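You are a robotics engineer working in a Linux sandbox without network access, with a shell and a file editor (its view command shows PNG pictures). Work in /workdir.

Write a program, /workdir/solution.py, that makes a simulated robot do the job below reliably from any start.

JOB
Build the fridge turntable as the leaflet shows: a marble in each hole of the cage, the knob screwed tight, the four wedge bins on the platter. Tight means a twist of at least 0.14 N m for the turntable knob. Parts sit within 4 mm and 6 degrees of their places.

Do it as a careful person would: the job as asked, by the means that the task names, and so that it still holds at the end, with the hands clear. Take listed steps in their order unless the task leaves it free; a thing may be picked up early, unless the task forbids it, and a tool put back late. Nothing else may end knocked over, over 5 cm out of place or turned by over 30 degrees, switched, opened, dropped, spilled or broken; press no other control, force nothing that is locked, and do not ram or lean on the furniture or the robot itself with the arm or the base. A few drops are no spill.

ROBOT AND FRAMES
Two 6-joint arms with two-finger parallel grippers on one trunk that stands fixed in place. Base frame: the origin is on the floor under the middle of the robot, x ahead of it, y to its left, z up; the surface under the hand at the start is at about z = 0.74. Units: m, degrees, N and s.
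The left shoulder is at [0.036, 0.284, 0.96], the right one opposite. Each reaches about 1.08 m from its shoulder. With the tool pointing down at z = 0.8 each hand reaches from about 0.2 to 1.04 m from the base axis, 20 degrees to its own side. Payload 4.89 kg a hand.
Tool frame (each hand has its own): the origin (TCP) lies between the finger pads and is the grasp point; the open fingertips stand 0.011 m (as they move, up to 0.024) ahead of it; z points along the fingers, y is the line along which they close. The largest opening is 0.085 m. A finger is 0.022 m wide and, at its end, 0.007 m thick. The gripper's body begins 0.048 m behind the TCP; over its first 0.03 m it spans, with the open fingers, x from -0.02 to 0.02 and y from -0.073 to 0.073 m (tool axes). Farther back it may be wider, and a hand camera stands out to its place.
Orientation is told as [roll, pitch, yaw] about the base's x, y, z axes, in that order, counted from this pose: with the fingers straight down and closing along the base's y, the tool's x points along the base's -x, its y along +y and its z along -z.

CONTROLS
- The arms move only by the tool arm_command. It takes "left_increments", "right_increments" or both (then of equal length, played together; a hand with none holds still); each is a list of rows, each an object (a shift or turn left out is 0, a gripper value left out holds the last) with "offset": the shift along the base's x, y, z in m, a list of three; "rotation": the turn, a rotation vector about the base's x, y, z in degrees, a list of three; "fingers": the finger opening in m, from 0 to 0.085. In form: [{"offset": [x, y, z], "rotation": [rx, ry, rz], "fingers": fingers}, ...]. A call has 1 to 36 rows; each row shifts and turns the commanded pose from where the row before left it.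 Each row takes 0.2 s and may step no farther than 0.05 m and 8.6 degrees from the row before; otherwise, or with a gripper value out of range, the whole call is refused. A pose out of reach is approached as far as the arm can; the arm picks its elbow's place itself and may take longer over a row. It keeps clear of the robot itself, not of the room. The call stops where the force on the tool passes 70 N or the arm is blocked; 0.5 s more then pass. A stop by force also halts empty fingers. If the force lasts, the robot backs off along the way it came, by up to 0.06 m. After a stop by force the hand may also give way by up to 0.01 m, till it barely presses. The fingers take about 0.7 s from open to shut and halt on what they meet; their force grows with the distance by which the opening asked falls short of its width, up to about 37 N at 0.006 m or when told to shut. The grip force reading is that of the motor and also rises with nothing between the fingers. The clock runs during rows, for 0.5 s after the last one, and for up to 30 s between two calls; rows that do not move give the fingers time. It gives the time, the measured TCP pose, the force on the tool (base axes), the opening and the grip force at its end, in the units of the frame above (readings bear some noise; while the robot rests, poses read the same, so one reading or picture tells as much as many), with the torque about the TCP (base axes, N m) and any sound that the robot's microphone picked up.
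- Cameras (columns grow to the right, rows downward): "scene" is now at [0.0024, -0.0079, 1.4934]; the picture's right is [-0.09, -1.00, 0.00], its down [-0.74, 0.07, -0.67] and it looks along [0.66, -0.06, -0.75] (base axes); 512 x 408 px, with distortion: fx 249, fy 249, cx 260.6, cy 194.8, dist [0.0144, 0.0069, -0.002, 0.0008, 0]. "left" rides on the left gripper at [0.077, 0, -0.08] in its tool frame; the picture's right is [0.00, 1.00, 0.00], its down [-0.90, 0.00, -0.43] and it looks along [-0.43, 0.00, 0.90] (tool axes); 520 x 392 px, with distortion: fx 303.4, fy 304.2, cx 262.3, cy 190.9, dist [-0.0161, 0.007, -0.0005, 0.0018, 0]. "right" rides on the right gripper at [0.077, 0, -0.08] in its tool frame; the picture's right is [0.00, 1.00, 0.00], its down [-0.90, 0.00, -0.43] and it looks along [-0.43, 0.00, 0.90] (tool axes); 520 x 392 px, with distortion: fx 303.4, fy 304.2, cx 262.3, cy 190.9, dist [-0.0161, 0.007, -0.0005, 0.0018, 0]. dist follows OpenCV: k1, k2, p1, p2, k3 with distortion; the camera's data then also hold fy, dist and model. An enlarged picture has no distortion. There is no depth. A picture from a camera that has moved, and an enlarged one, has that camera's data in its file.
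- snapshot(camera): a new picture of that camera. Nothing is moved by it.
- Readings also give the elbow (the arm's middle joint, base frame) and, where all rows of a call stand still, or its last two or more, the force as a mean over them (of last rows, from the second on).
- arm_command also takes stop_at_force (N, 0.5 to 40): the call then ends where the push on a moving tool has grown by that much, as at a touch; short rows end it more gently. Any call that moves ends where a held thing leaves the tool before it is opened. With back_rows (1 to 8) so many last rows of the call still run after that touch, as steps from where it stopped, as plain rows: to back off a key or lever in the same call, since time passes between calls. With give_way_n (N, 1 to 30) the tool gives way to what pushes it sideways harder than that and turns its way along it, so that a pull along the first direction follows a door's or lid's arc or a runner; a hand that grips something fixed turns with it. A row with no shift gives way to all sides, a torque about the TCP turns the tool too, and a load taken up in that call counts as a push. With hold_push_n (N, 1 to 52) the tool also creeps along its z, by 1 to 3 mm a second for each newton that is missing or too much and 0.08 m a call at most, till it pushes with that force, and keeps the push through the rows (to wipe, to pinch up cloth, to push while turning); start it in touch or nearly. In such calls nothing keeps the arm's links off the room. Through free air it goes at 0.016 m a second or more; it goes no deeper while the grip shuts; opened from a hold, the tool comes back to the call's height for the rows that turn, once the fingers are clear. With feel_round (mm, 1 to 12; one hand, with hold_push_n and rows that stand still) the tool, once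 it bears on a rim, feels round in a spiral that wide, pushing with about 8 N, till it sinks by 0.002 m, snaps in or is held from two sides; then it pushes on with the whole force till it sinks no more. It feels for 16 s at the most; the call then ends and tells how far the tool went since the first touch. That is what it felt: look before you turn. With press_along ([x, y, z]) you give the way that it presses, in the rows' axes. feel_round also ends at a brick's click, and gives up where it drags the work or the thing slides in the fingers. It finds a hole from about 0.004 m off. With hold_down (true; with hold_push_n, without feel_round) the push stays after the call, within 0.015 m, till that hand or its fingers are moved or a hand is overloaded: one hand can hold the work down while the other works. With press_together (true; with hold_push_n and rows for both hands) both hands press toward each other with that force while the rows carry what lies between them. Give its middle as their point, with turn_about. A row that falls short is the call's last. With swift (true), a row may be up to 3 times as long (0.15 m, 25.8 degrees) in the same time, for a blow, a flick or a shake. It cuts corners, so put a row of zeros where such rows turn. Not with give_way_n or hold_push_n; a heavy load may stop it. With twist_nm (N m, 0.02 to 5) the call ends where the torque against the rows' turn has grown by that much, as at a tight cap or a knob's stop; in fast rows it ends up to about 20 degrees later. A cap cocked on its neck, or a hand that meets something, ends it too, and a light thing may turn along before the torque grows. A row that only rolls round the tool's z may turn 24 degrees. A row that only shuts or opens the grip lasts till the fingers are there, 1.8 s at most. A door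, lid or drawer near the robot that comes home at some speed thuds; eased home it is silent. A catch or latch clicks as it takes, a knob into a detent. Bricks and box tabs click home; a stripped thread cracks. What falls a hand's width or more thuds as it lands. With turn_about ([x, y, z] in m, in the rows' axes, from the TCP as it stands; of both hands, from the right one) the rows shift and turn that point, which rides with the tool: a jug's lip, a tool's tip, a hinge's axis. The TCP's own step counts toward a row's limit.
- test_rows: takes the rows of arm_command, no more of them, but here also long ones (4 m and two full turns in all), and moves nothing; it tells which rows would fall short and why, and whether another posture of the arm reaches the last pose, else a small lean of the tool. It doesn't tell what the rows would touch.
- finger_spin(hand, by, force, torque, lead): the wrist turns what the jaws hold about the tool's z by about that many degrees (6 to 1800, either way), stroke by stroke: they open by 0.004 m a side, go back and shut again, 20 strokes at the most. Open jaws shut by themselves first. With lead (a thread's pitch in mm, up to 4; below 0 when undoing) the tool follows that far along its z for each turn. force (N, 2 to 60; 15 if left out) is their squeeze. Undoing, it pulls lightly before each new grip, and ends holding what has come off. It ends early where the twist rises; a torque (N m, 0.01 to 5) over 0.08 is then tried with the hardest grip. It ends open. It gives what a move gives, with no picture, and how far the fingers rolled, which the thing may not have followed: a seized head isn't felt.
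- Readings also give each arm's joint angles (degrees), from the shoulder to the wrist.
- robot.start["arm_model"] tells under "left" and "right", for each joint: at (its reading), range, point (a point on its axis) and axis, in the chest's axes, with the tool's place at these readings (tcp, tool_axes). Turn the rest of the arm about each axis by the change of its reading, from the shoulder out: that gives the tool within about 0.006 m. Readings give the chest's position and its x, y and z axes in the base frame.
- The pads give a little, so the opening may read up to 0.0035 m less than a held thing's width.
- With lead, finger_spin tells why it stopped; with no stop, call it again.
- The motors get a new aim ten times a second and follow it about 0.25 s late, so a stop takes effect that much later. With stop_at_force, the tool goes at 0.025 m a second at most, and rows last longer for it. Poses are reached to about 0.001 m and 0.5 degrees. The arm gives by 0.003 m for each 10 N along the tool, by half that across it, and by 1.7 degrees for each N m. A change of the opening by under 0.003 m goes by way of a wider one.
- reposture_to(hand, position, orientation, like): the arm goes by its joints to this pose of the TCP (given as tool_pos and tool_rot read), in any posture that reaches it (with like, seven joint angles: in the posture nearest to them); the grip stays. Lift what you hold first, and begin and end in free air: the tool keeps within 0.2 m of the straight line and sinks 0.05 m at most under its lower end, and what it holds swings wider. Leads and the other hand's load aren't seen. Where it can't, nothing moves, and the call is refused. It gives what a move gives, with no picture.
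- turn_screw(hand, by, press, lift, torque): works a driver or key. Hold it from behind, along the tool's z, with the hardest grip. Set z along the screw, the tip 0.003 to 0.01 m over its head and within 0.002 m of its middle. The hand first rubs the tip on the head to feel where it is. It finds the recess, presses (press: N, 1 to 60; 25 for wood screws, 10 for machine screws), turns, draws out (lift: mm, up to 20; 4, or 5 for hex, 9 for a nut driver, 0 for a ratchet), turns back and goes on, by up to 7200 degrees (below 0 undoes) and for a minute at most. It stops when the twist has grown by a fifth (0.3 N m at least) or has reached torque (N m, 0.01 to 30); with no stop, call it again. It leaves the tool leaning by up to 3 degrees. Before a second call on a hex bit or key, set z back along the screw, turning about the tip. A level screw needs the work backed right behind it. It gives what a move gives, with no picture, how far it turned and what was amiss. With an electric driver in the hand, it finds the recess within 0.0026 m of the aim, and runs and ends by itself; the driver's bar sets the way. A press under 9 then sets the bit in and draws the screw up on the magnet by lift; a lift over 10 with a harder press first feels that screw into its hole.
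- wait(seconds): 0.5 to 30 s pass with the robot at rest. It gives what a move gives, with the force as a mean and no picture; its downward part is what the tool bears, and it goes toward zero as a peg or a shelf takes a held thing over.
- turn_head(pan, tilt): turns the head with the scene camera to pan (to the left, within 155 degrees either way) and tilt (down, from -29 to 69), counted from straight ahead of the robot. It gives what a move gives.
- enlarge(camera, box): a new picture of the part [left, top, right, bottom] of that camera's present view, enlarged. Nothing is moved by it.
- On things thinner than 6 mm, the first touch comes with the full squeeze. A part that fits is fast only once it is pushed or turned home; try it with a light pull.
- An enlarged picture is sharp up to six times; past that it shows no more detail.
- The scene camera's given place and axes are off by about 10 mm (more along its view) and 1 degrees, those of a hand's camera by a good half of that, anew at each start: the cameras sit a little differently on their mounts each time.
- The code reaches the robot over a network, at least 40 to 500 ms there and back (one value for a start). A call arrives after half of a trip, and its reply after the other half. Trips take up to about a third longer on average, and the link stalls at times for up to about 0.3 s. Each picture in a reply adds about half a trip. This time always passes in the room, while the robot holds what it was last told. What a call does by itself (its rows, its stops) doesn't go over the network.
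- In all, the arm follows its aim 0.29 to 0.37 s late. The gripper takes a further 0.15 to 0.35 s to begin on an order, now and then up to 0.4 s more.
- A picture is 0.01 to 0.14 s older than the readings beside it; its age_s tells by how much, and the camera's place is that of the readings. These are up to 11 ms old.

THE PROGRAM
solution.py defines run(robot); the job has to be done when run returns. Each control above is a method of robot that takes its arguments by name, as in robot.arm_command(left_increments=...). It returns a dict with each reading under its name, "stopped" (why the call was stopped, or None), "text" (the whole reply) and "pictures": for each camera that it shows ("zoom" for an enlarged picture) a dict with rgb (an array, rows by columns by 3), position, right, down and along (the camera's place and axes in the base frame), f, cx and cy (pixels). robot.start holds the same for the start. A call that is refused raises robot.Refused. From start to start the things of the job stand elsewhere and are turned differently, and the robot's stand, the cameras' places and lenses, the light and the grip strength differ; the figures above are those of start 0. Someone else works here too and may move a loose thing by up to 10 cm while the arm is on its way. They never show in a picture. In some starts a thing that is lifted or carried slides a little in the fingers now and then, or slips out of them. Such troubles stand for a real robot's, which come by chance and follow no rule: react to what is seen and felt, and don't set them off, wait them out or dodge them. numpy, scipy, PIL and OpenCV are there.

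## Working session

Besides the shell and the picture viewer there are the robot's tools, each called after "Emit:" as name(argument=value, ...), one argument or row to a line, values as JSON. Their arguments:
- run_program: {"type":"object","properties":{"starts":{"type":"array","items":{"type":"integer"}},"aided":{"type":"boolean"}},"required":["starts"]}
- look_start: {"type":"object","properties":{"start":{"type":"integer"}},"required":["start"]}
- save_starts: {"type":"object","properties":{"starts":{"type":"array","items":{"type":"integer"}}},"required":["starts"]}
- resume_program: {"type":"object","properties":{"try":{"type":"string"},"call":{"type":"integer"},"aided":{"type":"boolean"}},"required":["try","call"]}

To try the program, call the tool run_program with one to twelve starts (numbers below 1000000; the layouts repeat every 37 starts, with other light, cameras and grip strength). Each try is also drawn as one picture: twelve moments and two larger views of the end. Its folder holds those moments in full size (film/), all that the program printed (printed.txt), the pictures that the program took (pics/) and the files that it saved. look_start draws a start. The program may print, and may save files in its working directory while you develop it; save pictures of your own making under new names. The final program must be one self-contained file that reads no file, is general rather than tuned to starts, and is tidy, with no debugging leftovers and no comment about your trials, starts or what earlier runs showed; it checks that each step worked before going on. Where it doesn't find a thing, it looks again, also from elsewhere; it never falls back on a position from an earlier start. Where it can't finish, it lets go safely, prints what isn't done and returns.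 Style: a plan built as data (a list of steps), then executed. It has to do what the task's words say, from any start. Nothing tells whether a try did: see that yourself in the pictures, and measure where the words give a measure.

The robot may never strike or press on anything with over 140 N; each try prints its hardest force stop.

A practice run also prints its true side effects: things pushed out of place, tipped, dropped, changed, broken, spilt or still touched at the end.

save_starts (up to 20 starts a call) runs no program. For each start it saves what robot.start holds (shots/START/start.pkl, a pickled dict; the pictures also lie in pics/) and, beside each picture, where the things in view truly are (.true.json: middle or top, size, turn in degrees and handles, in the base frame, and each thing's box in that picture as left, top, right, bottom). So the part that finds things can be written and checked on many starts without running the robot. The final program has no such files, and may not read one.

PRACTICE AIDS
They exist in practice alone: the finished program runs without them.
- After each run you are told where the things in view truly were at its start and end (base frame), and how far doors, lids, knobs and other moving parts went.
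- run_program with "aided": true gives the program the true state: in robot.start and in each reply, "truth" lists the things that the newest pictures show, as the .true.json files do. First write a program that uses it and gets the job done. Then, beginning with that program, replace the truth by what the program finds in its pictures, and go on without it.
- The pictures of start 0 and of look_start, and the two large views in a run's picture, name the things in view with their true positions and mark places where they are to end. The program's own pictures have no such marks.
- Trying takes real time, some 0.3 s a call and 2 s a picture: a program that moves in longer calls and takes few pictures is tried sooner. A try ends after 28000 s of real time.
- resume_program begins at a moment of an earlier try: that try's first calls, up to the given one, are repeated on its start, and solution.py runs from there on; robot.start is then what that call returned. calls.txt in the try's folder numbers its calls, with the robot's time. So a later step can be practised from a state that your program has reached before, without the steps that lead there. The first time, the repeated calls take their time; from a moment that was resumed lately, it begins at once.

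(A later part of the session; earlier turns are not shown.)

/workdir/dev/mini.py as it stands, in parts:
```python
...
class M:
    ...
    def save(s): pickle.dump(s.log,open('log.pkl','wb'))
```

Emit:
run_program(
  starts=[2035,2036,2037,2038,2039,2040,2041,2042,2043,2044,2045,2046],
)

```text
start 2035: the program ran to its end; ended at 1206 s after 517 calls; force stops 0; side effects: none; picture: runs/033_start2035/film.png
truly, at the start (base frame, m): turntable base middle [0.727, -0.074, 0.792], turned -90.0 degrees; marble cage middle [0.676, -0.291, 0.749], turned -95.0 degrees; marble middle [1.023, 0.205, 0.75], turned -157.0 degrees; marble middle [0.976, -0.042, 0.75], turned 139.0 degrees; marble middle [0.558, -0.118, 0.75], turned 40.0 degrees; marble middle [0.815, -0.215, 0.75], turned -147.0 degrees; turntable platter middle [0.692, 0.177, 0.765], turned 108.0 degrees; wedge bin middle [0.475, -0.395, 0.767], turned 114.0 degrees; wedge bin middle [0.825, -0.471, 0.767], turned -159.0 degrees; wedge bin middle [0.979, 0.096, 0.767], turned -95.0 degrees; wedge bin middle [0.935, 0.286, 0.767], turned -87.0 degrees; turntable knob middle [0.956, -0.349, 0.755], turned 17.0 degrees
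truly, at the end (base frame, m): turntable platter middle [0.727, -0.074, 0.795], turned 88.0 degrees; spacer middle [0.727, -0.074, 0.826], turned -140.0 degrees; wedge bin middle [0.671, -0.126, 0.801], turned 178.0 degrees; wedge bin middle [0.779, -0.13, 0.801], turned -91.0 degrees; wedge bin middle [0.675, -0.017, 0.801], turned 88.0 degrees; wedge bin middle [0.784, -0.022, 0.801], turned -3.0 degrees; turntable knob middle [0.727, -0.074, 0.848], turned 179.0 degrees
done: parts found
done: cage on the post
done: both hand cameras calibrated
done: marble 1 in the cage
done: marble 2 in the cage
done: marble 3 in the cage
done: marble 4 in the cage
done: marble 5 in the cage
done: marble 6 in the cage
done: marble 7 in the cage
done: marble 8 in the cage
done: room for the platter
done: platter on the marbles
done: spacer on the post
done: knob on the thread
done: knob screwed tight
done: bin 1 on the platter
done: bin 2 on the platter
done: bin 3 on the platter
done: bin 4 on the platter

start 2036: the program ran to its end; ended at 1338 s after 507 calls; force stops 0; side effects: none; picture: runs/033_start2036/film.png
truly, at the start (base frame, m): turntable base middle [0.703, -0.021, 0.792], turned -100.0 degrees; marble cage middle [0.651, -0.261, 0.749], turned 107.0 degrees; marble middle [0.891, 0.082, 0.75], turned -165.0 degrees; marble middle [0.872, 0.128, 0.75], turned 49.0 degrees; marble middle [0.909, -0.265, 0.75], turned 87.0 degrees; marble middle [0.918, -0.348, 0.75], turned 113.0 degrees; marble middle [0.908, -0.17, 0.75], turned 69.0 degrees; marble middle [0.808, -0.355, 0.75], turned -149.0 degrees; marble middle [0.876, -0.343, 0.75], turned 118.0 degrees; turntable platter middle [0.617, 0.252, 0.765], turned 26.0 degrees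; spacer middle [0.8, -0.237, 0.746], turned 142.0 degrees; wedge bin middle [0.697, -0.464, 0.767], turned -94.0 degrees; wedge bin middle [0.956, -0.449, 0.767], turned -36.0 degrees; wedge bin middle [0.852, 0.216, 0.767], turned -85.0 degrees; wedge bin middle [0.992, 0.215, 0.767], turned -75.0 degrees; turntable knob middle [0.851, -0.171, 0.755], turned 101.0 degrees
truly, at the end (base frame, m): turntable platter middle [0.703, -0.02, 0.795], turned -1.0 degrees; spacer middle [0.703, -0.02, 0.826], turned 157.0 degrees; wedge bin middle [0.759, 0.033, 0.801], turned -1.0 degrees; wedge bin middle [0.756, -0.074, 0.801], turned -90.0 degrees; wedge bin middle [0.649, 0.034, 0.801], turned 89.0 degrees; wedge bin middle [0.65, -0.073, 0.801], turned 179.0 degrees; turntable knob middle [0.703, -0.021, 0.848], turned -136.0 degrees
done: parts found
done: cage on the post
done: both hand cameras calibrated
done: marble 1 in the cage
done: marble 2 in the cage
done: marble 3 in the cage
done: marble 4 in the cage
done: marble 5 in the cage
done: marble 6 in the cage
done: marble 7 in the cage
done: marble 8 in the cage
done: room for the platter
done: platter on the marbles
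done: spacer on the post
done: knob on the thread
done: knob screwed tight
done: bin 1 on the platter
done: bin 2 on the platter
  setback: the bin is no longer where it was seen
done: bin 3 on the platter
done: bin 4 on the platter

start 2037: the program ran to its end; ended at 1166 s after 474 calls; force stops 0; side effects: none; picture: runs/033_start2037/film.png
truly, at the start (base frame, m): turntable base middle [0.735, -0.1, 0.792], turned -90.0 degrees; marble cage middle [0.62, -0.315, 0.749], turned 2.0 degrees; marble middle [0.825, -0.284, 0.75], turned 107.0 degrees; marble middle [0.737, -0.269, 0.75], turned -9.0 degrees; marble middle [0.574, -0.174, 0.75], turned 175.0 degrees; marble middle [0.883, -0.222, 0.75], turned 113.0 degrees; marble middle [0.904, 0.224, 0.75], turned 147.0 degrees; marble middle [0.927, -0.283, 0.75], turned 157.0 degrees; marble middle [0.97, -0.174, 0.75], turned 58.0 degrees; turntable platter middle [0.703, 0.148, 0.765], turned 15.0 degrees; spacer middle [0.976, -0.342, 0.746], turned -149.0 degrees; wedge bin middle [0.66, -0.536, 0.767], turned 109.0 degrees; wedge bin middle [0.906, -0.509, 0.767], turned 172.0 degrees; wedge bin middle [0.925, 0.078, 0.767], turned -90.0 degrees; wedge bin middle [0.838, 0.362, 0.767], turned -168.0 degrees; turntable knob middle [0.75, -0.383, 0.755], turned -86.0 degrees
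truly, at the end (base frame, m): turntable platter middle [0.735, -0.1, 0.795], turned -1.0 degrees; spacer middle [0.735, -0.1, 0.826], turned -133.0 degrees; wedge bin middle [0.786, -0.156, 0.801], turned -92.0 degrees; wedge bin middle [0.678, -0.152, 0.801], turned 178.0 degrees; wedge bin middle [0.79, -0.049, 0.801], turned -1.0 degrees; wedge bin middle [0.682, -0.045, 0.801], turned 88.0 degrees; turntable knob middle [0.735, -0.1, 0.848], turned 88.0 degrees
done: parts found
done: cage on the post
done: both hand cameras calibrated
done: marble 1 in the cage
done: marble 2 in the cage
done: marble 3 in the cage
done: marble 4 in the cage
done: marble 5 in the cage
done: marble 6 in the cage
done: marble 7 in the cage
done: marble 8 in the cage
done: room for the platter
done: platter on the marbles
done: spacer on the post
done: knob on the thread
done: knob screwed tight
done: bin 1 on the platter
done: bin 2 on the platter
done: bin 3 on the platter
done: bin 4 on the platter

start 2038: the program ran to its end; ended at 1282 s after 511 calls; force stops 0; side effects: none; picture: runs/033_start2038/film.png
truly, at the start (base frame, m): turntable base middle [0.545, -0.063, 0.792], turned 155.0 degrees; marble cage middle [0.654, -0.308, 0.749], turned -82.0 degrees; marble middle [0.823, -0.232, 0.75], turned 41.0 degrees; marble middle [0.832, -0.282, 0.75], turned -153.0 degrees; marble middle [0.769, -0.317, 0.75], turned -142.0 degrees; marble middle [0.819, 0.051, 0.75], turned 133.0 degrees; marble middle [0.733, -0.13, 0.75], turned -172.0 degrees; marble middle [0.845, -0.352, 0.75], turned -48.0 degrees; turntable platter middle [0.623, 0.224, 0.765], turned 102.0 degrees; spacer middle [0.911, -0.272, 0.746], turned -86.0 degrees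; wedge bin middle [0.635, -0.475, 0.767], turned -116.0 degrees; wedge bin middle [0.821, -0.52, 0.767], turned 12.0 degrees; wedge bin middle [0.954, 0.076, 0.767], turned 20.0 degrees; wedge bin middle [0.911, 0.29, 0.767], turned -164.0 degrees; turntable knob middle [0.872, -0.209, 0.755], turned -92.0 degrees
truly, at the end (base frame, m): turntable platter middle [0.546, -0.063, 0.795], turned 73.0 degrees; spacer middle [0.546, -0.063, 0.826], turned -57.0 degrees; wedge bin middle [0.582, -0.131, 0.801], turned -107.0 degrees; wedge bin middle [0.614, -0.027, 0.801], turned -18.0 degrees; wedge bin middle [0.479, -0.099, 0.801], turned 163.0 degrees; wedge bin middle [0.51, 0.006, 0.801], turned 73.0 degrees; turntable knob middle [0.545, -0.063, 0.848], turned 144.0 degrees
done: parts found
done: cage on the post
done: both hand cameras calibrated
done: marble 1 in the cage
done: marble 2 in the cage
done: marble 3 in the cage
done: marble 4 in the cage
done: marble 5 in the cage
done: marble 6 in the cage
done: marble 7 in the cage
done: marble 8 in the cage
done: room for the platter
done: platter on the marbles
done: spacer on the post
done: knob on the thread
done: knob screwed tight
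  setback: the bin is no longer where it was seen
done: bin 1 on the platter
done: bin 2 on the platter
done: bin 3 on the platter
done: bin 4 on the platter

start 2039: the program ran to its end; ended at 1270 s after 480 calls; force stops 0; side effects: none; picture: runs/033_start2039/film.png
truly, at the start (base frame, m): turntable base middle [0.645, 0.032, 0.792], turned -93.0 degrees; marble cage middle [0.614, -0.163, 0.749], turned -94.0 degrees; marble middle [0.802, -0.055, 0.75], turned 89.0 degrees; marble middle [0.776, 0.266, 0.75], turned -180.0 degrees; marble middle [0.5, -0.062, 0.75], turned -80.0 degrees; marble middle [0.826, 0.166, 0.75], turned 134.0 degrees; marble middle [0.841, -0.106, 0.75], turned -93.0 degrees; marble middle [0.81, -0.226, 0.75], turned 159.0 degrees; marble middle [0.522, 0.102, 0.75], turned -155.0 degrees; marble middle [0.803, -0.106, 0.75], turned -99.0 degrees; turntable platter middle [0.505, 0.35, 0.765], turned 77.0 degrees; spacer middle [0.876, 0.012, 0.746], turned 103.0 degrees; wedge bin middle [0.629, -0.369, 0.767], turned 0.0 degrees; wedge bin middle [0.867, -0.327, 0.767], turned 84.0 degrees; wedge bin middle [0.903, 0.28, 0.767], turned -129.0 degrees; wedge bin middle [0.937, 0.446, 0.767], turned 30.0 degrees
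truly, at the end (base frame, m): turntable platter middle [0.645, 0.032, 0.795], turned 44.0 degrees; spacer middle [0.645, 0.032, 0.826], turned 100.0 degrees; wedge bin middle [0.721, 0.029, 0.801], turned -46.0 degrees; wedge bin middle [0.643, -0.046, 0.801], turned -137.0 degrees; wedge bin middle [0.568, 0.034, 0.801], turned 134.0 degrees; wedge bin middle [0.648, 0.109, 0.801], turned 43.0 degrees; turntable knob middle [0.645, 0.032, 0.848], turned 74.0 degrees
done: parts found
done: cage on the post
done: both hand cameras calibrated
done: marble 1 in the cage
done: marble 2 in the cage
done: marble 3 in the cage
done: marble 4 in the cage
done: marble 5 in the cage
done: marble 6 in the cage
done: marble 7 in the cage
done: marble 8 in the cage
done: room for the platter
done: platter on the marbles
done: spacer on the post
done: knob on the thread
done: knob screwed tight
done: bin 1 on the platter
done: bin 2 on the platter
done: bin 3 on the platter
done: bin 4 on the platter

start 2040: the program ran to its end; ended at 1257 s after 538 calls; force stops 0; side effects: none; picture: runs/033_start2040/film.png
truly, at the start (base frame, m): turntable base middle [0.585, 0.1, 0.792], turned -90.0 degrees; marble cage middle [0.546, -0.102, 0.749], turned -105.0 degrees; marble middle [0.825, 0.112, 0.75], turned 103.0 degrees; marble middle [0.698, -0.008, 0.75], turned -99.0 degrees; marble middle [0.768, -0.091, 0.75], turned 9.0 degrees; marble middle [0.83, 0.238, 0.75], turned -177.0 degrees; marble middle [0.746, -0.131, 0.75], turned 105.0 degrees; marble middle [0.775, -0.018, 0.75], turned -27.0 degrees; marble middle [0.789, 0.165, 0.759], turned 91.0 degrees; turntable platter middle [0.518, 0.41, 0.765], turned -133.0 degrees; spacer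 middle [0.755, -0.33, 0.746], turned -96.0 degrees; wedge bin middle [0.408, -0.28, 0.767], turned 76.0 degrees; wedge bin middle [0.733, -0.229, 0.767], turned -157.0 degrees; wedge bin middle [0.791, 0.332, 0.767], turned -118.0 degrees; wedge bin middle [0.792, 0.574, 0.767], turned 2.0 degrees; turntable knob middle [0.686, -0.066, 0.755], turned 100.0 degrees
truly, at the end (base frame, m): turntable platter middle [0.584, 0.099, 0.795], turned -172.0 degrees; spacer middle [0.584, 0.099, 0.826], turned -59.0 degrees; wedge bin middle [0.645, 0.052, 0.801], turned -82.0 degrees; wedge bin middle [0.537, 0.037, 0.801], turned -172.0 degrees; wedge bin middle [0.631, 0.16, 0.801], turned 8.0 degrees; wedge bin middle [0.523, 0.146, 0.801], turned 98.0 degrees; turntable knob middle [0.584, 0.099, 0.848], turned -105.0 degrees; chilli jar middle [0.553, -0.891, 0.779], turned -113.0 degrees
done: parts found
done: cage on the post
done: both hand cameras calibrated
done: marble 1 in the cage
done: marble 2 in the cage
done: marble 3 in the cage
done: marble 4 in the cage
done: marble 5 in the cage
done: marble 6 in the cage
done: marble 7 in the cage
done: marble 8 in the cage
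done: room for the platter
  setback: the platter slipped out of the left hand
done: platter on the marbles
done: spacer on the post
done: knob on the thread
done: knob screwed tight
done: bin 1 on the platter
done: bin 2 on the platter
done: bin 3 on the platter
done: bin 4 on the platter

start 2041: the program ran to its end; ended at 1149 s after 475 calls; force stops 0; side effects: none; picture: runs/033_start2041/film.png
truly, at the start (base frame, m): turntable base middle [0.556, -0.002, 0.792], turned -83.0 degrees; marble cage middle [0.616, -0.191, 0.749], turned -91.0 degrees; marble middle [0.86, 0.095, 0.75], turned 73.0 degrees; marble middle [0.774, -0.106, 0.75], turned -179.0 degrees; marble middle [0.726, 0.084, 0.759], turned -121.0 degrees; marble middle [0.688, 0.026, 0.75], turned 22.0 degrees; marble middle [0.789, -0.014, 0.759], turned -166.0 degrees; marble middle [0.731, -0.079, 0.75], turned -140.0 degrees; marble middle [0.819, -0.108, 0.75], turned -115.0 degrees; marble middle [0.832, -0.211, 0.75], turned 23.0 degrees; turntable platter middle [0.547, 0.267, 0.765], turned -163.0 degrees; spacer middle [0.78, -0.159, 0.746], turned 77.0 degrees; wedge bin middle [0.48, -0.367, 0.767], turned -59.0 degrees; wedge bin middle [0.666, -0.346, 0.767], turned -103.0 degrees; wedge bin middle [0.833, 0.226, 0.767], turned 157.0 degrees; wedge bin middle [0.779, 0.379, 0.767], turned -112.0 degrees
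truly, at the end (base frame, m): turntable platter middle [0.556, -0.002, 0.795], turned 164.0 degrees; spacer middle [0.556, -0.002, 0.826], turned 92.0 degrees; wedge bin middle [0.594, -0.07, 0.801], turned -106.0 degrees; wedge bin middle [0.624, 0.036, 0.801], turned -16.0 degrees; wedge bin middle [0.488, -0.039, 0.801], turned 165.0 degrees; wedge bin middle [0.519, 0.066, 0.801], turned 75.0 degrees; turntable knob middle [0.556, -0.002, 0.848], turned -175.0 degrees
done: parts found
done: cage on the post
done: both hand cameras calibrated
done: marble 1 in the cage
done: marble 2 in the cage
done: marble 3 in the cage
done: marble 4 in the cage
done: marble 5 in the cage
done: marble 6 in the cage
done: marble 7 in the cage
done: marble 8 in the cage
done: room for the platter
done: platter on the marbles
done: spacer on the post
done: knob on the thread
done: knob screwed tight
done: bin 1 on the platter
done: bin 2 on the platter
done: bin 3 on the platter
done: bin 4 on the platter

start 2042: the program ran to its end; ended at 1211 s after 496 calls; force stops 0; side effects: none; picture: runs/033_start2042/film.png
truly, at the start (base frame, m): turntable base middle [0.613, 0.01, 0.792], turned 5.0 degrees; marble cage middle [0.697, -0.291, 0.749], turned -173.0 degrees; marble middle [0.904, 0.057, 0.75], turned -2.0 degrees; marble middle [0.722, 0.011, 0.75], turned -86.0 degrees; marble middle [0.928, -0.356, 0.75], turned 155.0 degrees; marble middle [0.95, -0.005, 0.75], turned 29.0 degrees; marble middle [0.812, -0.185, 0.75], turned -142.0 degrees; marble middle [0.926, -0.265, 0.75], turned -74.0 degrees; marble middle [0.831, -0.245, 0.75], turned -19.0 degrees; marble middle [0.859, -0.35, 0.75], turned 61.0 degrees; turntable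 platter middle [0.574, 0.277, 0.765], turned -27.0 degrees; spacer middle [0.726, -0.149, 0.746], turned -174.0 degrees; wedge bin middle [0.556, -0.502, 0.767], turned 33.0 degrees; wedge bin middle [0.738, -0.481, 0.767], turned -152.0 degrees; wedge bin middle [0.88, 0.172, 0.767], turned -127.0 degrees; wedge bin middle [0.902, 0.414, 0.767], turned 17.0 degrees
truly, at the end (base frame, m): turntable platter middle [0.614, 0.01, 0.795], turned -46.0 degrees; spacer middle [0.614, 0.01, 0.826], turned -158.0 degrees; wedge bin middle [0.69, 0.009, 0.801], turned -46.0 degrees; wedge bin middle [0.611, -0.068, 0.801], turned -136.0 degrees; wedge bin middle [0.538, 0.011, 0.801], turned 133.0 degrees; wedge bin middle [0.614, 0.087, 0.801], turned 44.0 degrees; turntable knob middle [0.613, 0.01, 0.848], turned 107.0 degrees
done: parts found
done: cage on the post
done: both hand cameras calibrated
done: marble 1 in the cage
done: marble 2 in the cage
done: marble 3 in the cage
done: marble 4 in the cage
done: marble 5 in the cage
done: marble 6 in the cage
done: marble 7 in the cage
done: marble 8 in the cage
done: room for the platter
done: platter on the marbles
done: spacer on the post
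done: knob on the thread
done: knob screwed tight
done: bin 1 on the platter
done: bin 2 on the platter
done: bin 3 on the platter
done: bin 4 on the platter

start 2043: the program ran to its end; ended at 1171 s after 750 calls; force stops 0; side effects: none; picture: runs/033_start2043/film.png
truly, at the start (base frame, m): turntable base middle [0.65, 0.011, 0.792], turned -89.0 degrees; marble cage middle [0.596, -0.223, 0.749], turned -76.0 degrees; marble middle [0.87, -0.289, 0.75], turned -77.0 degrees; marble middle [0.526, -0.039, 0.75], turned 84.0 degrees; marble middle [0.77, -0.187, 0.75], turned -88.0 degrees; marble middle [0.878, 0.143, 0.75], turned -140.0 degrees; marble middle [0.858, -0.011, 0.75], turned 11.0 degrees; marble middle [0.866, -0.236, 0.75], turned 71.0 degrees; marble middle [0.707, -0.105, 0.75], turned -172.0 degrees; marble middle [0.794, -0.192, 0.75], turned -52.0 degrees; turntable platter middle [0.575, 0.264, 0.765], turned 89.0 degrees; spacer middle [0.872, -0.134, 0.746], turned -90.0 degrees; wedge bin middle [0.508, -0.412, 0.767], turned 136.0 degrees; wedge bin middle [0.703, -0.417, 0.767], turned 80.0 degrees; wedge bin middle [0.775, 0.239, 0.767], turned -120.0 degrees; wedge bin middle [0.967, 0.364, 0.767], turned 59.0 degrees
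truly, at the end (base frame, m): turntable base middle [0.65, 0.011, 0.792], turned -89.0 degrees; marble cage middle [0.649, 0.011, 0.759], turned -44.0 degrees; marble middle [0.691, 0.053, 0.76], turned 118.0 degrees; turntable platter middle [0.575, 0.264, 0.765], turned 89.0 degrees; spacer middle [0.872, -0.134, 0.746], turned -90.0 degrees; wedge bin middle [0.508, -0.412, 0.767], turned 136.0 degrees; wedge bin middle [0.703, -0.417, 0.767], turned 80.0 degrees; wedge bin middle [0.775, 0.239, 0.767], turned -120.0 degrees; wedge bin middle [0.967, 0.364, 0.767], turned 59.0 degrees; turntable knob middle [0.743, -0.19, 0.755], turned 91.0 degrees
done: parts found
done: cage on the post
done: both hand cameras calibrated
done: marble 1 in the cage
done: marble 2 in the cage
done: marble 3 in the cage
  setback: no hand can get at the marble
  setback: no hand can get at the marble
done: marble 4 in the cage
  setback: no hand can get at the marble
  setback: no hand can get at the marble
done: marble 5 in the cage
  setback: no hand can get at the marble
  setback: no hand can get at the marble
done: marble 6 in the cage
  setback: no hand can get at the marble
  setback: no hand can get at the marble
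done: marble 7 in the cage
  setback: no hand can get at the marble
  setback: no hand can get at the marble
  setback: no hand can get at the marble
  setback: no hand can get at the marble
  setback: no hand can get at the marble
  setback: no hand can get at the marble
  setback: no hand can get at the marble
Not done: marble 8 in the cage; room for the platter; platter on the marbles; spacer on the post; knob on the thread; knob screwed tight; bin 1 on the platter; bin 2 on the platter; bin 3 on the platter; bin 4 on the platter

start 2044: the program ran to its end; ended at 1175 s after 477 calls; force stops 0; side effects: none; picture: runs/033_start2044/film.png
truly, at the start (base frame, m): turntable base middle [0.636, -0.016, 0.792], turned -93.0 degrees; marble cage middle [0.615, -0.268, 0.749], turned -76.0 degrees; marble middle [0.757, 0.062, 0.75], turned -145.0 degrees; marble middle [0.921, 0.091, 0.75], turned -92.0 degrees; marble middle [0.811, -0.258, 0.75], turned -152.0 degrees; marble middle [0.827, -0.178, 0.75], turned -180.0 degrees; marble middle [0.801, -0.057, 0.759], turned -95.0 degrees; marble middle [0.71, -0.14, 0.75], turned 128.0 degrees; marble middle [0.818, -0.218, 0.75], turned 77.0 degrees; marble middle [0.592, -0.139, 0.75], turned 10.0 degrees; turntable platter middle [0.605, 0.327, 0.765], turned 149.0 degrees; spacer middle [0.764, -0.182, 0.746], turned -105.0 degrees; wedge bin middle [0.433, -0.43, 0.767], turned 177.0 degrees; wedge bin middle [0.769, -0.445, 0.767], turned -9.0 degrees; wedge bin middle [0.931, 0.188, 0.767], turned 28.0 degrees; wedge bin middle [1.012, 0.334, 0.767], turned -12.0 degrees
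truly, at the end (base frame, m): turntable platter middle [0.636, -0.016, 0.795], turned 118.0 degrees; spacer middle [0.636, -0.016, 0.826], turned -91.0 degrees; wedge bin middle [0.615, -0.09, 0.801], turned -151.0 degrees; wedge bin middle [0.71, -0.036, 0.801], turned -61.0 degrees; wedge bin middle [0.657, 0.059, 0.801], turned 29.0 degrees; wedge bin middle [0.562, 0.005, 0.801], turned 118.0 degrees; turntable knob middle [0.636, -0.016, 0.848], turned 83.0 degrees
done: parts found
done: cage on the post
done: both hand cameras calibrated
done: marble 1 in the cage
done: marble 2 in the cage
done: marble 3 in the cage
done: marble 4 in the cage
done: marble 5 in the cage
done: marble 6 in the cage
done: marble 7 in the cage
done: marble 8 in the cage
done: room for the platter
done: platter on the marbles
done: spacer on the post
done: knob on the thread
done: knob screwed tight
done: bin 1 on the platter
done: bin 2 on the platter
done: bin 3 on the platter
done: bin 4 on the platter

start 2045: the program ran to its end; ended at 1457 s after 562 calls; force stops 0; side effects: none; picture: runs/033_start2045/film.png
truly, at the start (base frame, m): turntable base middle [0.64, 0.015, 0.792], turned -90.0 degrees; marble cage middle [0.666, -0.174, 0.749], turned -80.0 degrees; marble middle [0.518, 0.127, 0.75], turned 25.0 degrees; marble middle [0.795, -0.182, 0.75], turned 146.0 degrees; marble middle [0.772, 0.077, 0.759], turned -104.0 degrees; marble middle [0.565, 0.141, 0.75], turned 162.0 degrees; marble middle [0.806, 0.176, 0.75], turned -69.0 degrees; marble middle [0.79, -0.105, 0.75], turned 142.0 degrees; turntable platter middle [0.569, 0.328, 0.765], turned 42.0 degrees; spacer middle [0.411, -0.14, 0.746], turned 55.0 degrees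; wedge bin middle [0.596, -0.396, 0.767], turned -97.0 degrees; wedge bin middle [0.803, -0.365, 0.767], turned -80.0 degrees; wedge bin middle [0.904, 0.21, 0.767], turned -85.0 degrees; wedge bin middle [0.823, 0.41, 0.767], turned 179.0 degrees; turntable knob middle [0.867, -0.192, 0.755], turned 108.0 degrees
truly, at the end (base frame, m): turntable platter middle [0.641, 0.016, 0.795], turned 16.0 degrees; spacer middle [0.641, 0.016, 0.826], turned 58.0 degrees; wedge bin middle [0.708, -0.023, 0.801], turned -74.0 degrees; wedge bin middle [0.603, -0.052, 0.801], turned -164.0 degrees; wedge bin middle [0.679, 0.082, 0.801], turned 15.0 degrees; wedge bin middle [0.574, 0.053, 0.801], turned 106.0 degrees; turntable knob middle [0.64, 0.015, 0.848], turned -85.0 degrees
done: parts found
done: cage on the post
done: both hand cameras calibrated
done: marble 1 in the cage
done: marble 2 in the cage
done: marble 3 in the cage
done: marble 4 in the cage
done: marble 5 in the cage
done: marble 6 in the cage
done: marble 7 in the cage
done: marble 8 in the cage
done: room for the platter
  setback: the platter does not go down the post
done: platter on the marbles
done: spacer on the post
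done: knob on the thread
done: knob screwed tight
done: bin 1 on the platter
done: bin 2 on the platter
done: bin 3 on the platter
done: bin 4 on the platter

start 2046: the program ran to its end; ended at 1175 s after 499 calls; force stops 0; side effects: none; picture: runs/033_start2046/film.png
truly, at the start (base frame, m): turntable base middle [0.635, -0.05, 0.792], turned -90.0 degrees; marble cage middle [0.561, -0.247, 0.749], turned 8.0 degrees; marble middle [0.859, 0.013, 0.75], turned 86.0 degrees; marble middle [0.873, -0.137, 0.75], turned -180.0 degrees; marble middle [0.776, -0.147, 0.759], turned 1.0 degrees; marble middle [0.774, -0.278, 0.75], turned -163.0 degrees; marble middle [0.511, -0.048, 0.75], turned 122.0 degrees; marble middle [0.73, -0.257, 0.75], turned 105.0 degrees; marble middle [0.934, 0.091, 0.75], turned 122.0 degrees; marble middle [0.814, -0.005, 0.759], turned 148.0 degrees; turntable platter middle [0.616, 0.209, 0.765], turned -18.0 degrees; spacer middle [0.859, -0.239, 0.746], turned -141.0 degrees; wedge bin middle [0.422, -0.424, 0.767], turned -37.0 degrees; wedge bin middle [0.61, -0.418, 0.767], turned 50.0 degrees; wedge bin middle [0.826, 0.151, 0.767], turned -90.0 degrees; wedge bin middle [0.88, 0.303, 0.767], turned 85.0 degrees
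truly, at the end (base frame, m): turntable platter middle [0.635, -0.05, 0.795], turned -47.0 degrees; spacer middle [0.635, -0.05, 0.826], turned -130.0 degrees; wedge bin middle [0.712, -0.053, 0.801], turned -47.0 degrees; wedge bin middle [0.637, 0.028, 0.801], turned 43.0 degrees; wedge bin middle [0.631, -0.127, 0.801], turned -137.0 degrees; wedge bin middle [0.558, -0.047, 0.801], turned 133.0 degrees; turntable knob middle [0.635, -0.05, 0.848], turned 161.0 degrees
done: parts found
done: cage on the post
done: both hand cameras calibrated
done: marble 1 in the cage
done: marble 2 in the cage
done: marble 3 in the cage
done: marble 4 in the cage
done: marble 5 in the cage
done: marble 6 in the cage
done: marble 7 in the cage
done: marble 8 in the cage
done: room for the platter
done: platter on the marbles
done: spacer on the post
done: knob on the thread
done: knob screwed tight
done: bin 1 on the platter
done: bin 2 on the platter
done: bin 3 on the platter
  setback: the bin is no longer where it was seen
done: bin 4 on the platter
```

View /workdir/runs/033_start2043/film.png

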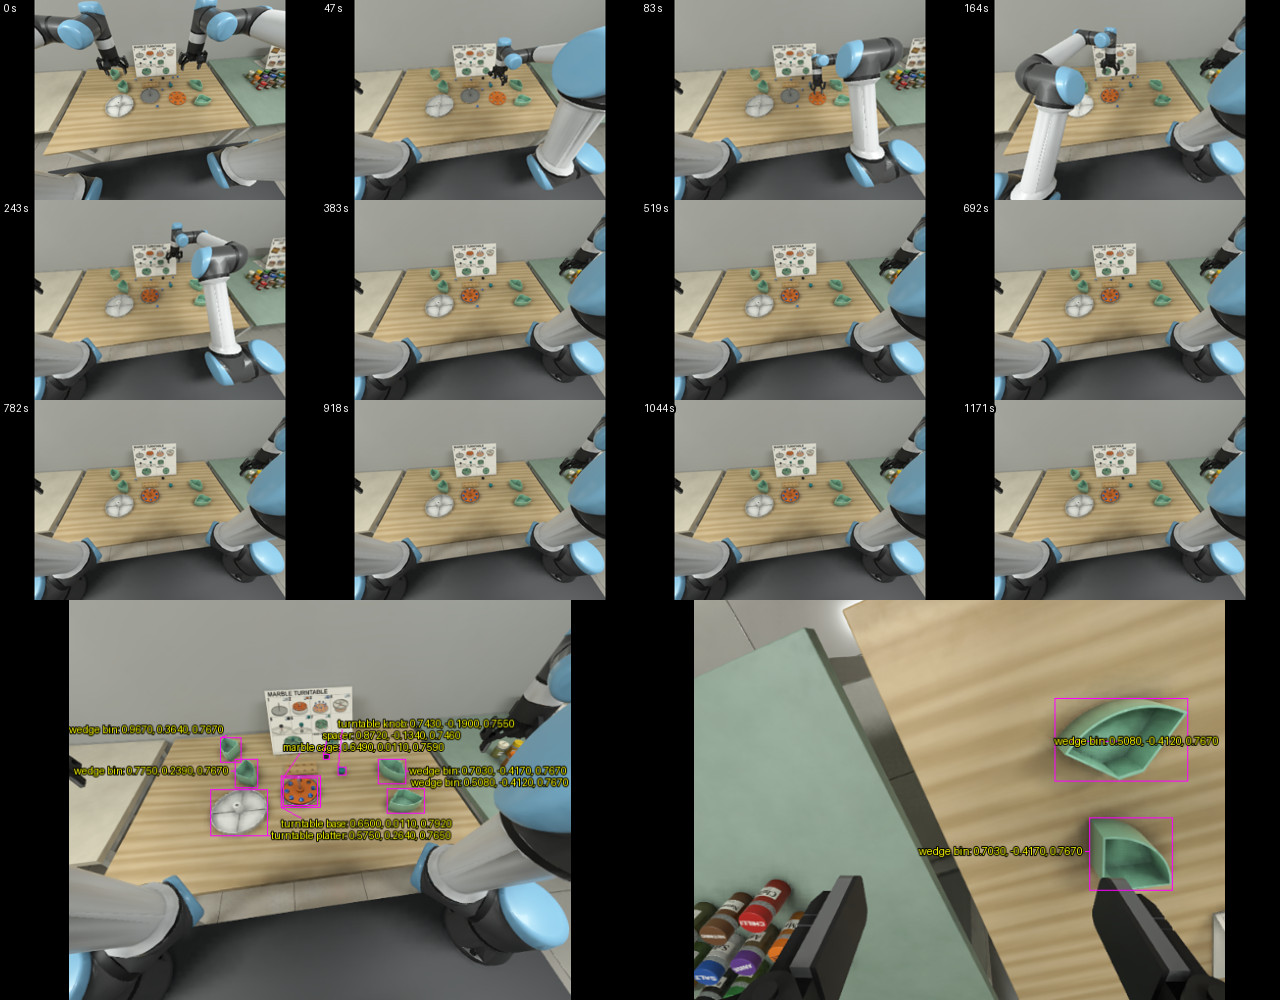

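```bash
cd /workdir; cp solution.py dev/solution_033_clean.py; cp -r src dev/src_033; ls runs/033_start2043; ls runs/033_start2043/pics | grep png | tail -30; tail -30 runs/033_start2043/calls.txt | cut -c1-200; ls -d runs/*start8 runs/*start45 runs/*start82
```

```text
calls.txt
film
film.png
pics
printed.txt
solution.py
740_zoom.png
743_zoom.png
746_zoom.png
749_zoom.png
752_zoom.png
755_right.png
756_zoom.png
758_scene.png
759_zoom.png
760_zoom.png
761_zoom.png
762_zoom.png
763_zoom.png
764_zoom.png
767_right.png
768_zoom.png
771_zoom.png
774_zoom.png
777_zoom.png
780_zoom.png
783_zoom.png
786_right.png
787_zoom.png
789_scene.png
790_zoom.png
791_zoom.png
792_zoom.png
793_zoom.png
794_zoom.png
795_zoom.png
721 1136.7 s wait
722 1136.8 s snapshot
723 1137.3 s enlarge
724 1139.2 s arm_command
725 1140.3 s wait
726 1140.5 s enlarge
727 1146.4 s arm_command
728 1147.5 s wait
729 1147.7 s enlarge
730 1151.1 s arm_command
731 1152.2 s wait
732 1152.3 s enlarge
733 1155.0 s arm_command
734 1156.1 s wait
735 1156.2 s enlarge
736 1158.1 s arm_command
737 1159.2 s wait
738 1159.3 s enlarge
739 1163.2 s arm_command
740 1164.3 s wait
741 1164.4 s snapshot
742 1165.0 s enlarge
743 1169.5 s arm_command
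744 1169.6 s snapshot
745 1169.8 s enlarge
746 1170.0 s enlarge
747 1170.1 s enlarge
748 1170.3 s enlarge
749 1170.5 s enlarge
750 1170.6 s enlarge
runs/006_start8
runs/012_start8
runs/013_start8
runs/014_start8
runs/015_start8
runs/016_start82ls: cannot access 'runs/*start45': No such file or directory
```

```bash
cd /workdir && python3 - <<'EOF'
from PIL import Image
import glob
fs=[f'runs/033_start2043/pics/{n}' for n in ('767_right.png','768_zoom.png','771_zoom.png','755_right.png')]
ims=[Image.open(f).convert('RGB').resize((520,392)) for f in fs]
m=Image.new('RGB',(1040,784))
for i,im in enumerate(ims): m.paste(im,(520*(i%2),392*(i//2)))
m.save('view/a.png')
EOF
```

```text
(no output)
```

View /workdir/view/a.png

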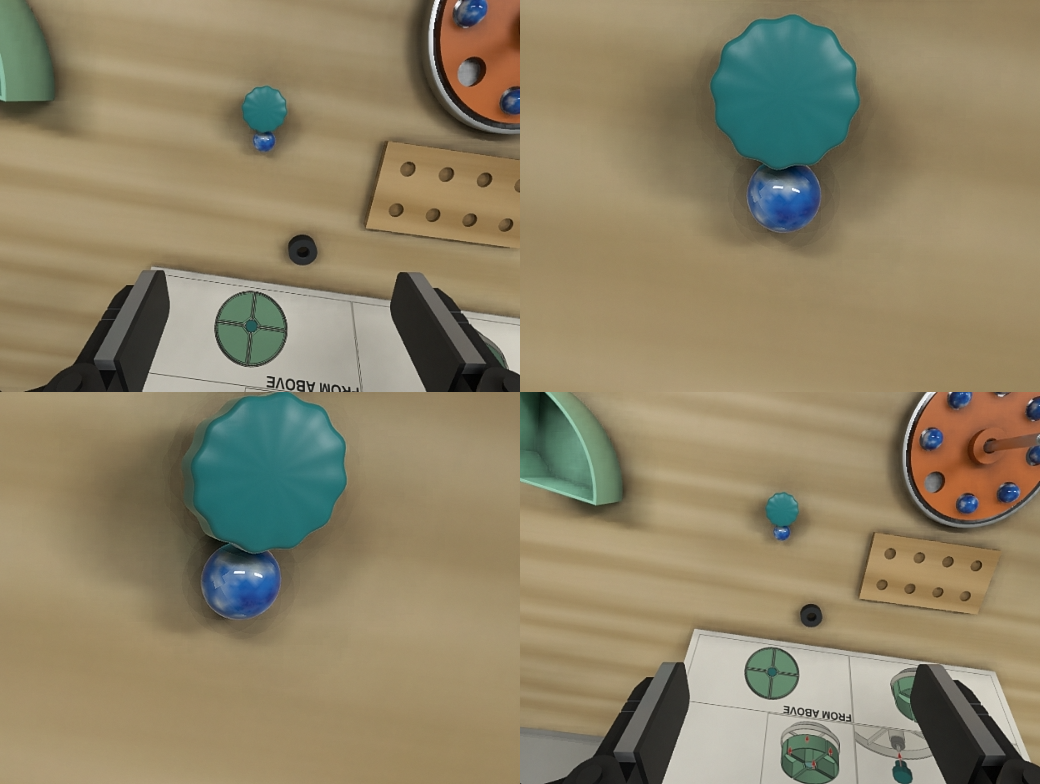

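```bash
cd /workdir && cat dev/lib.py | head -60; cat dev/t17.py | head -60; ls shots | head -50
```

```text
import glob,pickle,time,sys
exec(''.join(open(f).read() for f in sorted(glob.glob('/workdir/src/*.py'))))
from PIL import Image
np.set_printoptions(precision=2,suppress=True,linewidth=170)
def overlay(view,items,s=1):
    im=cv2.resize(np.clip(view.rgb*(0.6+0.4*view.clear[...,None])+30*(1-view.clear[...,None]),0,255).astype(np.uint8),None,fx=s,fy=s,interpolation=cv2.INTER_CUBIC)
    for name,pose in items:
        pts=shown_edges(view,KINDS[name].edge_rows,pose)[0] if len(KINDS[name].edges) else KINDS[name].corners
        for q in view.project(apply(pose,pts)):
            q=((q+0.5)*s-0.5).round().astype(int)
            if 0<=q[0]<im.shape[1] and 0<=q[1]<im.shape[0]:
                if len(KINDS[name].edges): im[q[1],q[0]]=(255,0,255)
                else: cv2.circle(im,tuple(map(int,q)),2,(255,0,0),-1)
    return im
def sheet(ims,cols,out='view/a.png'):
    H=max(i.shape[0] for i in ims);W=max(i.shape[1] for i in ims)
    M=np.zeros((H*((len(ims)+cols-1)//cols),W*cols,3),np.uint8)
    for k,i in enumerate(ims): M[k//cols*H:k//cols*H+i.shape[0],k%cols*W:k%cols*W+i.shape[1]]=i
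    Image.fromarray(M).save(out)
NAMES={'turntable base':'base','marble cage':'cage','marble':'marble','turntable platter':'platter','spacer':'spacer','wedge bin':'bin','turntable knob':'knob','marble board':'board','turntable leaflet':'leaflet'}
import json,os
def load_fits(run):
    F=pickle.load(open(f'/workdir/runs/{run}/fits.pkl','rb'))
    files=sorted(f for f in glob.glob(f'/workdir/runs/{run}/pics/*.png'))
    files=[f for f in files if not os.path.basename(f).startswith('000_')]
    files.sort(key=lambda f:int(os.path.basename(f).split('_')[0]))
    for f in F: f['file']=files[f['ord']-1] if f['ord'] else None
    return F
def view_of(f):
    p=json.load(open(f['file'][:-4]+'.json')); p['rgb']=np.array(Image.open(f['file']).convert('RGB'))
    v=View(p,None,f['tone']); v.pose=f['cam']; v.clear=np.unpackbits(f['clear'])[:v.clear.size].reshape(v.clear.shape).copy(); v.truth=f.get('truth')
    return v
def true_err(f,pose):
    name=f['name']; c=KINDS[name].corners; m=apply(pose,(c.min(0)+c.max(0))/2)
    T=[t for t in f.get('truth') or [] if NAMES.get(t['name'])==name]
    if not T: return None
    t=min(T,key=lambda t:np.linalg.norm(t['centre']-m)); return (m-t['centre'])*1000
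def refit(f,v=None): return fit(v or view_of(f),Thing(f['name'],f['guess']),f['spans'],f['frame'],f.get('rows'))
exec(open('/workdir/dev/lib.py').read())
from multiprocessing import Pool
def job(run):
    out=[]
    for n,f in enumerate(load_fits(run)):
        if f['name']!='bin' or f['who'][1]!='check_hold': continue
        v=view_of(f); R=[fit(v,Thing('bin',f['guess']@turn(z=a)),(0.008,0.001,0.008,1,10,1.5),f['frame']) for a in (0,-3,3)]
        p,q=max(R,key=lambda r:r[1]); d=inverse(f['frame'])@p@inverse(f['guess'])@f['frame']
        c=KINDS['bin'].corners; diff=np.abs(apply(p,c)-apply(f['pose'],c))[:,:2].max()*1000
        out.append((q,'%s:%d was %.2f now %s d %s %s diff %.1f'%(run,n,f['q'],[round(float(r[1]),2) for r in R],(d[:3,3]*1000).round(1),Rotation.from_matrix(d[:3,:3]).as_rotvec(True).round(1),diff),diff,np.abs(d[:3,3]).max()))
    return out
runs=[d.split('/')[-1] for p in ('029','030','032') for d in sorted(glob.glob('/workdir/runs/%s_*'%p))]
cv2.setNumThreads(1)
with Pool(4) as P: A=sum(P.map(job,runs),[])
A.sort(); print(len(A))
for i,a in enumerate(A):
    if i<6 or a[2]>1.0 or a[3]>0.003: print(a[1])
0
1
10
11
111
112
113
114
115
116
117
118
119
120
121
122
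148
149
150
151
152
153
154
155
156
157
158
159
185
186
187
188
189
190
191
192
193
194
195
196
2
222
223
224
225
226
227
228
229
230
```

```bash
cd /workdir && cat dev/debug.py; cat dev/mkresume.py; cat dev/inject.py | head -60
```

```text
# ===== development wrapper
import pickle as _pk, builtins as _bi, traceback as _tb, time as _time
np.set_printoptions(precision=1,suppress=True,linewidth=200)
_NAMES={'turntable base':'base','marble cage':'cage','marble':'marble','turntable platter':'platter','spacer':'spacer','wedge bin':'bin','turntable knob':'knob','marble board':'board','turntable leaflet':'leaflet'}
_S=dict(n=0,pics=0,clock=0,truth=None,fits=[],lines=[],short=[],states={},builder=None)
def _log(*a):
    _S['lines'].append('[%d %.0fs] '%(_S['n'],_S['clock'])+' '.join(map(str,a)))
def print(*a):
    _log('##',*a)
    if not str(a[0]).startswith('done'): _S['short'].append('[%d] '%_S['n']+' '.join(map(str,a))[:110].strip())
class _Robot:
    def __init__(s,r): s.r=r; s.start=r.start; s.Refused=r.Refused
    def __getattr__(s,k):
        def f(**kw):
            r=getattr(s.r,k)(**kw); _S['n']+=1; _S['clock']=r.get('clock',_S['clock'])
            if r.get('pictures'):
                _S['pics']+=1; _S['truth']=r.get('truth')
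                for p in r['pictures'].values(): p['ord']=_S['pics']; p['truth']=r.get('truth')
            else:
                extra=[l[:130] for l in r['text'].split('\n') if not l.startswith(('left_','right_','chest','head','clock','left joints','right joints','waited'))]
                h=kw.get('hand') or ('left' if 'left_increments' in kw else 'right')
                opts={a:b for a,b in kw.items() if 'incr' not in a}
                if k!='wait' and (extra or opts) or any('sound' in l or 'heard' in l for l in extra): _log('   ',k,h,opts,r[h+'_tool_pos'],r[h+'_tool_rot'],'F',r[h+'_force'],'Tz',r[h+'_ft_torque'][2],'w',r[h+'_width'],extra)
                _S.setdefault('all',[]).append('[%d] %s %s %s w%s J%s %s'%(_S['n'],k,r[h+'_tool_pos'],r[h+'_tool_rot'],r[h+'_width'],r[h+'_joint angles'],[l for l in r['text'].split('\n') if not l.startswith(('left','right','chest','head','clock'))]))
            return r
        return f
_vi=View.__init__
def _vinit(s,p,*a,**k): _vi(s,p,*a,**k); s.ord=p.get('ord'); s.truth=p.get('truth')
View.__init__=_vinit
_fit=fit
def fit(view,thing,spans,frame=None,rows=None):
    name,guess=thing.kind,thing.pose
    p,s=_fit(view,thing,spans,frame,rows)
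    c=KINDS[name].corners; mid=(c.min(0)+c.max(0))/2; m=apply(p,mid); e=''
    T=[t for t in view.truth or [] if _NAMES.get(t['name'])==name]
    if T:
        t=min(T,key=lambda t:np.linalg.norm(t['centre']-m)); e='ERR %s truetilt %s'%((m-t['centre'])*1000,t['tilt'])+(' yawerr %.1f'%wrap(bearing(p[:3,0])-t['yaw'],KINDS[name].period) if KINDS[name].period else '')
    who=[f.name for f in _tb.extract_stack()[-3:-1]]
    _log('  fit#%d'%len(_S['fits']),'/'.join(who),name,'q %.2f'%s,'at',m*1000,'moved',(m-apply(guess,mid))*1000,'tilt %.1f yaw %.1f col %.2f'%(tilt_of(p),bearing(p[:3,0]),view.colour_share(Thing(name,p))),e)
    _S['fits'].append(dict(ord=view.ord,cam=view.pose.copy(),tone=view.table_tone,clear=np.packbits(view.clear),name=name,guess=guess,spans=spans,frame=frame,rows=None if rows is None else rows.astype('f4'),pose=p,q=s,truth=view.truth,who=who))
    return p,s
_fs=fit_silhouette
def fit_silhouette(views,name,known,point):
    p,s=_fs(views,name,known,point); c=apply(p,KINDS[name].corners); m=(c.min(0)+c.max(0))/2; e=''
    T=[t for v in views for t in v.truth or [] if _NAMES.get(t['name'])==name]
    if T:
        t=min(T,key=lambda t:np.linalg.norm(t['centre']-m)); e='ERR %s truetilt %s yaw %s'%((m-t['centre'])*1000,t['tilt'],t['yaw'])
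    _log('  SIL#%d'%len(_S['fits']),name,'q %.2f'%s,'at',m*1000,'tilt %.1f yaw %.1f'%(tilt_of(p),bearing(p[:3,0])),e)
    for v in views: _S['fits'].append(dict(ord=v.ord,cam=v.pose.copy(),tone=v.table_tone,clear=np.packbits(v.clear),name=name,guess=p,spans=None,frame=None,rows=None,pose=p,q=s,truth=v.truth,who=['sil','sil'],known=[(t.kind,t.pose,t.fitted) for t in known],point=point))
    return p,s
_pa=patches
def patches(views,name,*a):
    r=_pa(views,name,*a); _log('  patches',name,'pic',views[0].ord,[(p[:2]*1000).round().tolist() for p in r]); return r
_sm=solve_mount
def solve_mount(v,p):
    r=_sm(v,p); _log('  mount',r[0][:3]*1000,r[0][3:].round(2).tolist(),r[1][:3,3]*1000,round(r[2],2),len(v)); return r
_ti=Bench.take_in
def _take_in(s,views):
    _ti(s,views); _log('  things pic',views[0].ord,' '.join('%s(%.0f,%.0f)'%(t.kind[:3],*t.middle[:2]*1000) for t in s.things if not t.fitted))
    _S['fits'].append(dict(ord=views[0].ord,cam=views[0].pose.copy(),tone=views[0].table_tone,clear=np.packbits(views[0].clear),name=None,things=[(t.kind,t.pose) for t in s.things],truth=views[0].truth))
Bench.take_in=_take_in
_tk=Builder.take
def _take(s,thing,grip):
    arm,tool,opening=grip.arm,grip.tool,grip.opening
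    _log('  take',arm.name,thing.kind,thing.middle*1000,'lean %.0f'%(180-tilt_of(tool)),'posture %.3f %.0f'%arm.posture(tool)[:2],'open',opening,'gap %.1f'%(1000*clearance(apply(tool,hand_points(opening)),s.without(thing))))
    _tk(s,thing,grip); _log('  taken w',arm.opening)
Builder.take=_take
_is=Builder.has_marbles
def _hm(s,c):
    r=_is(s,c); _log('  marbles',len(s.fitted('marble')),_S.get('cs',[])[-8:]); return r
for _st in PLAN:
    if _st.is_done is _is: _st.is_done=_hm
_cs=View.colour_share
def _csh(s,t):
    r=_cs(s,t); _S.setdefault('cs',[]).append(round(float(r),2)); return r
View.colour_share=_csh
_run=run
def run(robot):
    t0=_time.process_time()
    try: _run(_Robot(robot))
    except Exception: _log(_tb.format_exc()); _S['short'].append(_tb.format_exc()[-150:])
    open('moves.txt','w').write('\n'.join(_S.get('all',[]))+'\n'); open('log.txt','w').write('\n'.join(_S['lines'])+'\n'); _pk.dump(_S['fits'],open('fits.pkl','wb'))
    _bi.print(' | '.join(_S['short']),'| pics',_S['pics'],'cpu %.0f'%(_time.process_time()-t0))
# mkresume.py RUN "step title" -> dev/res.py : restores what the builder knew when that step began
exec(open('/workdir/dev/lib.py').read())
import re,base64,zlib
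run,title=sys.argv[1:3]; n=int(run.split('start')[1])
class R: start=pickle.load(open(f'/workdir/shots/{n}/start.pkl','rb'))
L=open(f'/workdir/runs/{run}/log.txt').read(); idx=[s.title for s in PLAN].index(title)
L=L[:L.index('done: '+PLAN[idx-1].title)]; last=int(re.findall(r'fit#(\d+)',L)[-1]); print('step begins after call',L.split('\n')[-1])
F=load_fits(run)[:last+1]; b=Builder(R); b.learn_table(View(R.start['pictures']['scene']))
errs={}
for f in F:
    v=view_of(f) if f['name'] is None else None
    if v:
        d=inverse(v.told_pose)@v.pose; who=min(b.table_tones,key=lambda k:np.abs(b.table_tones[k]-f['tone']).sum()+10*((k=='scene')!=(v.eye[2]>1.4)))
        errs[who]=np.r_[d[:3,3],Rotation.from_matrix(d[:3,:3]).as_rotvec(True)]; b.table_tones[who]=f['tone']; things=f['things']
seated={f['name']:f['pose'] for f in F if f['name'] and f['who']==['is_seated','sits'] and f['spans'][0]==0.005 and f['q']>0.5}
table=seated['cage'][2,3]-SEAT['cage']
T=[(k,p,False) for k,p in things if k not in seated and k not in('base','marble')]+[('base',shift(*seated['cage'][:2,3],table),True)]+[(k,p,True) for k,p in seated.items()]
T+=[('marble',shift(*h),True) for h in apply(seated['cage'],HOLES+0.01*UP)]
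S=dict(start=R.start,errs=errs,tones=b.table_tones,map=b.table_map,table=table,T=T,idx=idx)
open('/workdir/dev/res.py','w').write('''
import base64,zlib
_Z=_pk.loads(zlib.decompress(base64.b64decode(%r)))
_bi0=Builder.__init__
def _binit(s,robot):
    now=robot.start; robot.start=_Z['start']; _bi0(s,robot)
    for a in s.arms: a.reading=now; a.aim=a.pose; a.mount_error=_Z['errs'][a.name]; a.camera=a.camera@nudge(a.mount_error); a.focus=a.pose[:3,3]
    s.head_error=_Z['errs']['scene']; s.table_tones=_Z['tones']; s.table_map=_Z['map']; s.table=_Z['table']; s.things=[Thing(*t) for t in _Z['T']]
Builder.__init__=_binit
PLAN=PLAN[_Z['idx']:_Z['idx']+%s]
'''%(base64.b64encode(zlib.compress(pickle.dumps(S))),sys.argv[3]))

# ===== fault injection (development only)
SEED=0
_rng=None
_DROP=dict(cage=0.5,marble=0.12,platter=0.5,spacer=0.8,knob=0.9,bin=0.4)
_flag={'drop':False,'step':None,'dropped':set()}
_co=carry_out
def carry_out(b,step):
    global _rng
    if _rng is None: _rng=np.random.default_rng(int(abs(sum(b.robot.start['left_tool_pos'])+sum(b.robot.start['left_force']))*1e4)+SEED)
    _flag['step']=step.title; return _co(b,step)
_ca=Builder.carry
def _carry(s,arm,*a,**k):
    if _flag['step'] not in _flag['dropped']:
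        _flag['dropped'].add(_flag['step']); _flag['drop']=_rng.random()<_DROP[arm.load.kind]; _flag['k']=int(_rng.integers(5,30))
    return _ca(s,arm,*a,**k)
Builder.carry=_carry
_cm=Arm.command
def _command(s,rows,**o):
    if _flag['drop'] and s.load and not o and _flag['k']>=len(rows) and len(rows)==36: _flag['k']-=36
    elif _flag['drop'] and s.load and not o:
        _flag['drop']=False; k=_flag['k'] if _flag['k']<len(rows) else int(_rng.integers(len(rows)//2,len(rows))); kind=s.load.kind
        rows=[dict(r) for r in (rows+[{}]*6)[:k+6]]; rows[k]['fingers']=KINDS[kind].width+0.01; rows[k+3]['fingers']=0.0
        at=s.pose[:3,3]+np.sum([r.get('offset',(0,0,0)) for r in rows[:k+1]],axis=0)
        if len(rows)>36: _cm(s,rows[:-36]); rows=rows[-36:]
        r=_cm(s,rows)
        s.robot.wait(seconds=4); T=s.robot.snapshot(camera='scene').get('truth') or []
        _log('## INJECT',kind,'row',k,'at',at*1000,'v',np.array(rows[k].get('offset',(0,0,0)))*5000,[(t['centre'],t['tilt']) for t in T if _NAMES.get(t['name'])==kind])
        return r
    return _cm(s,rows,**o)
Arm.command=_command
```

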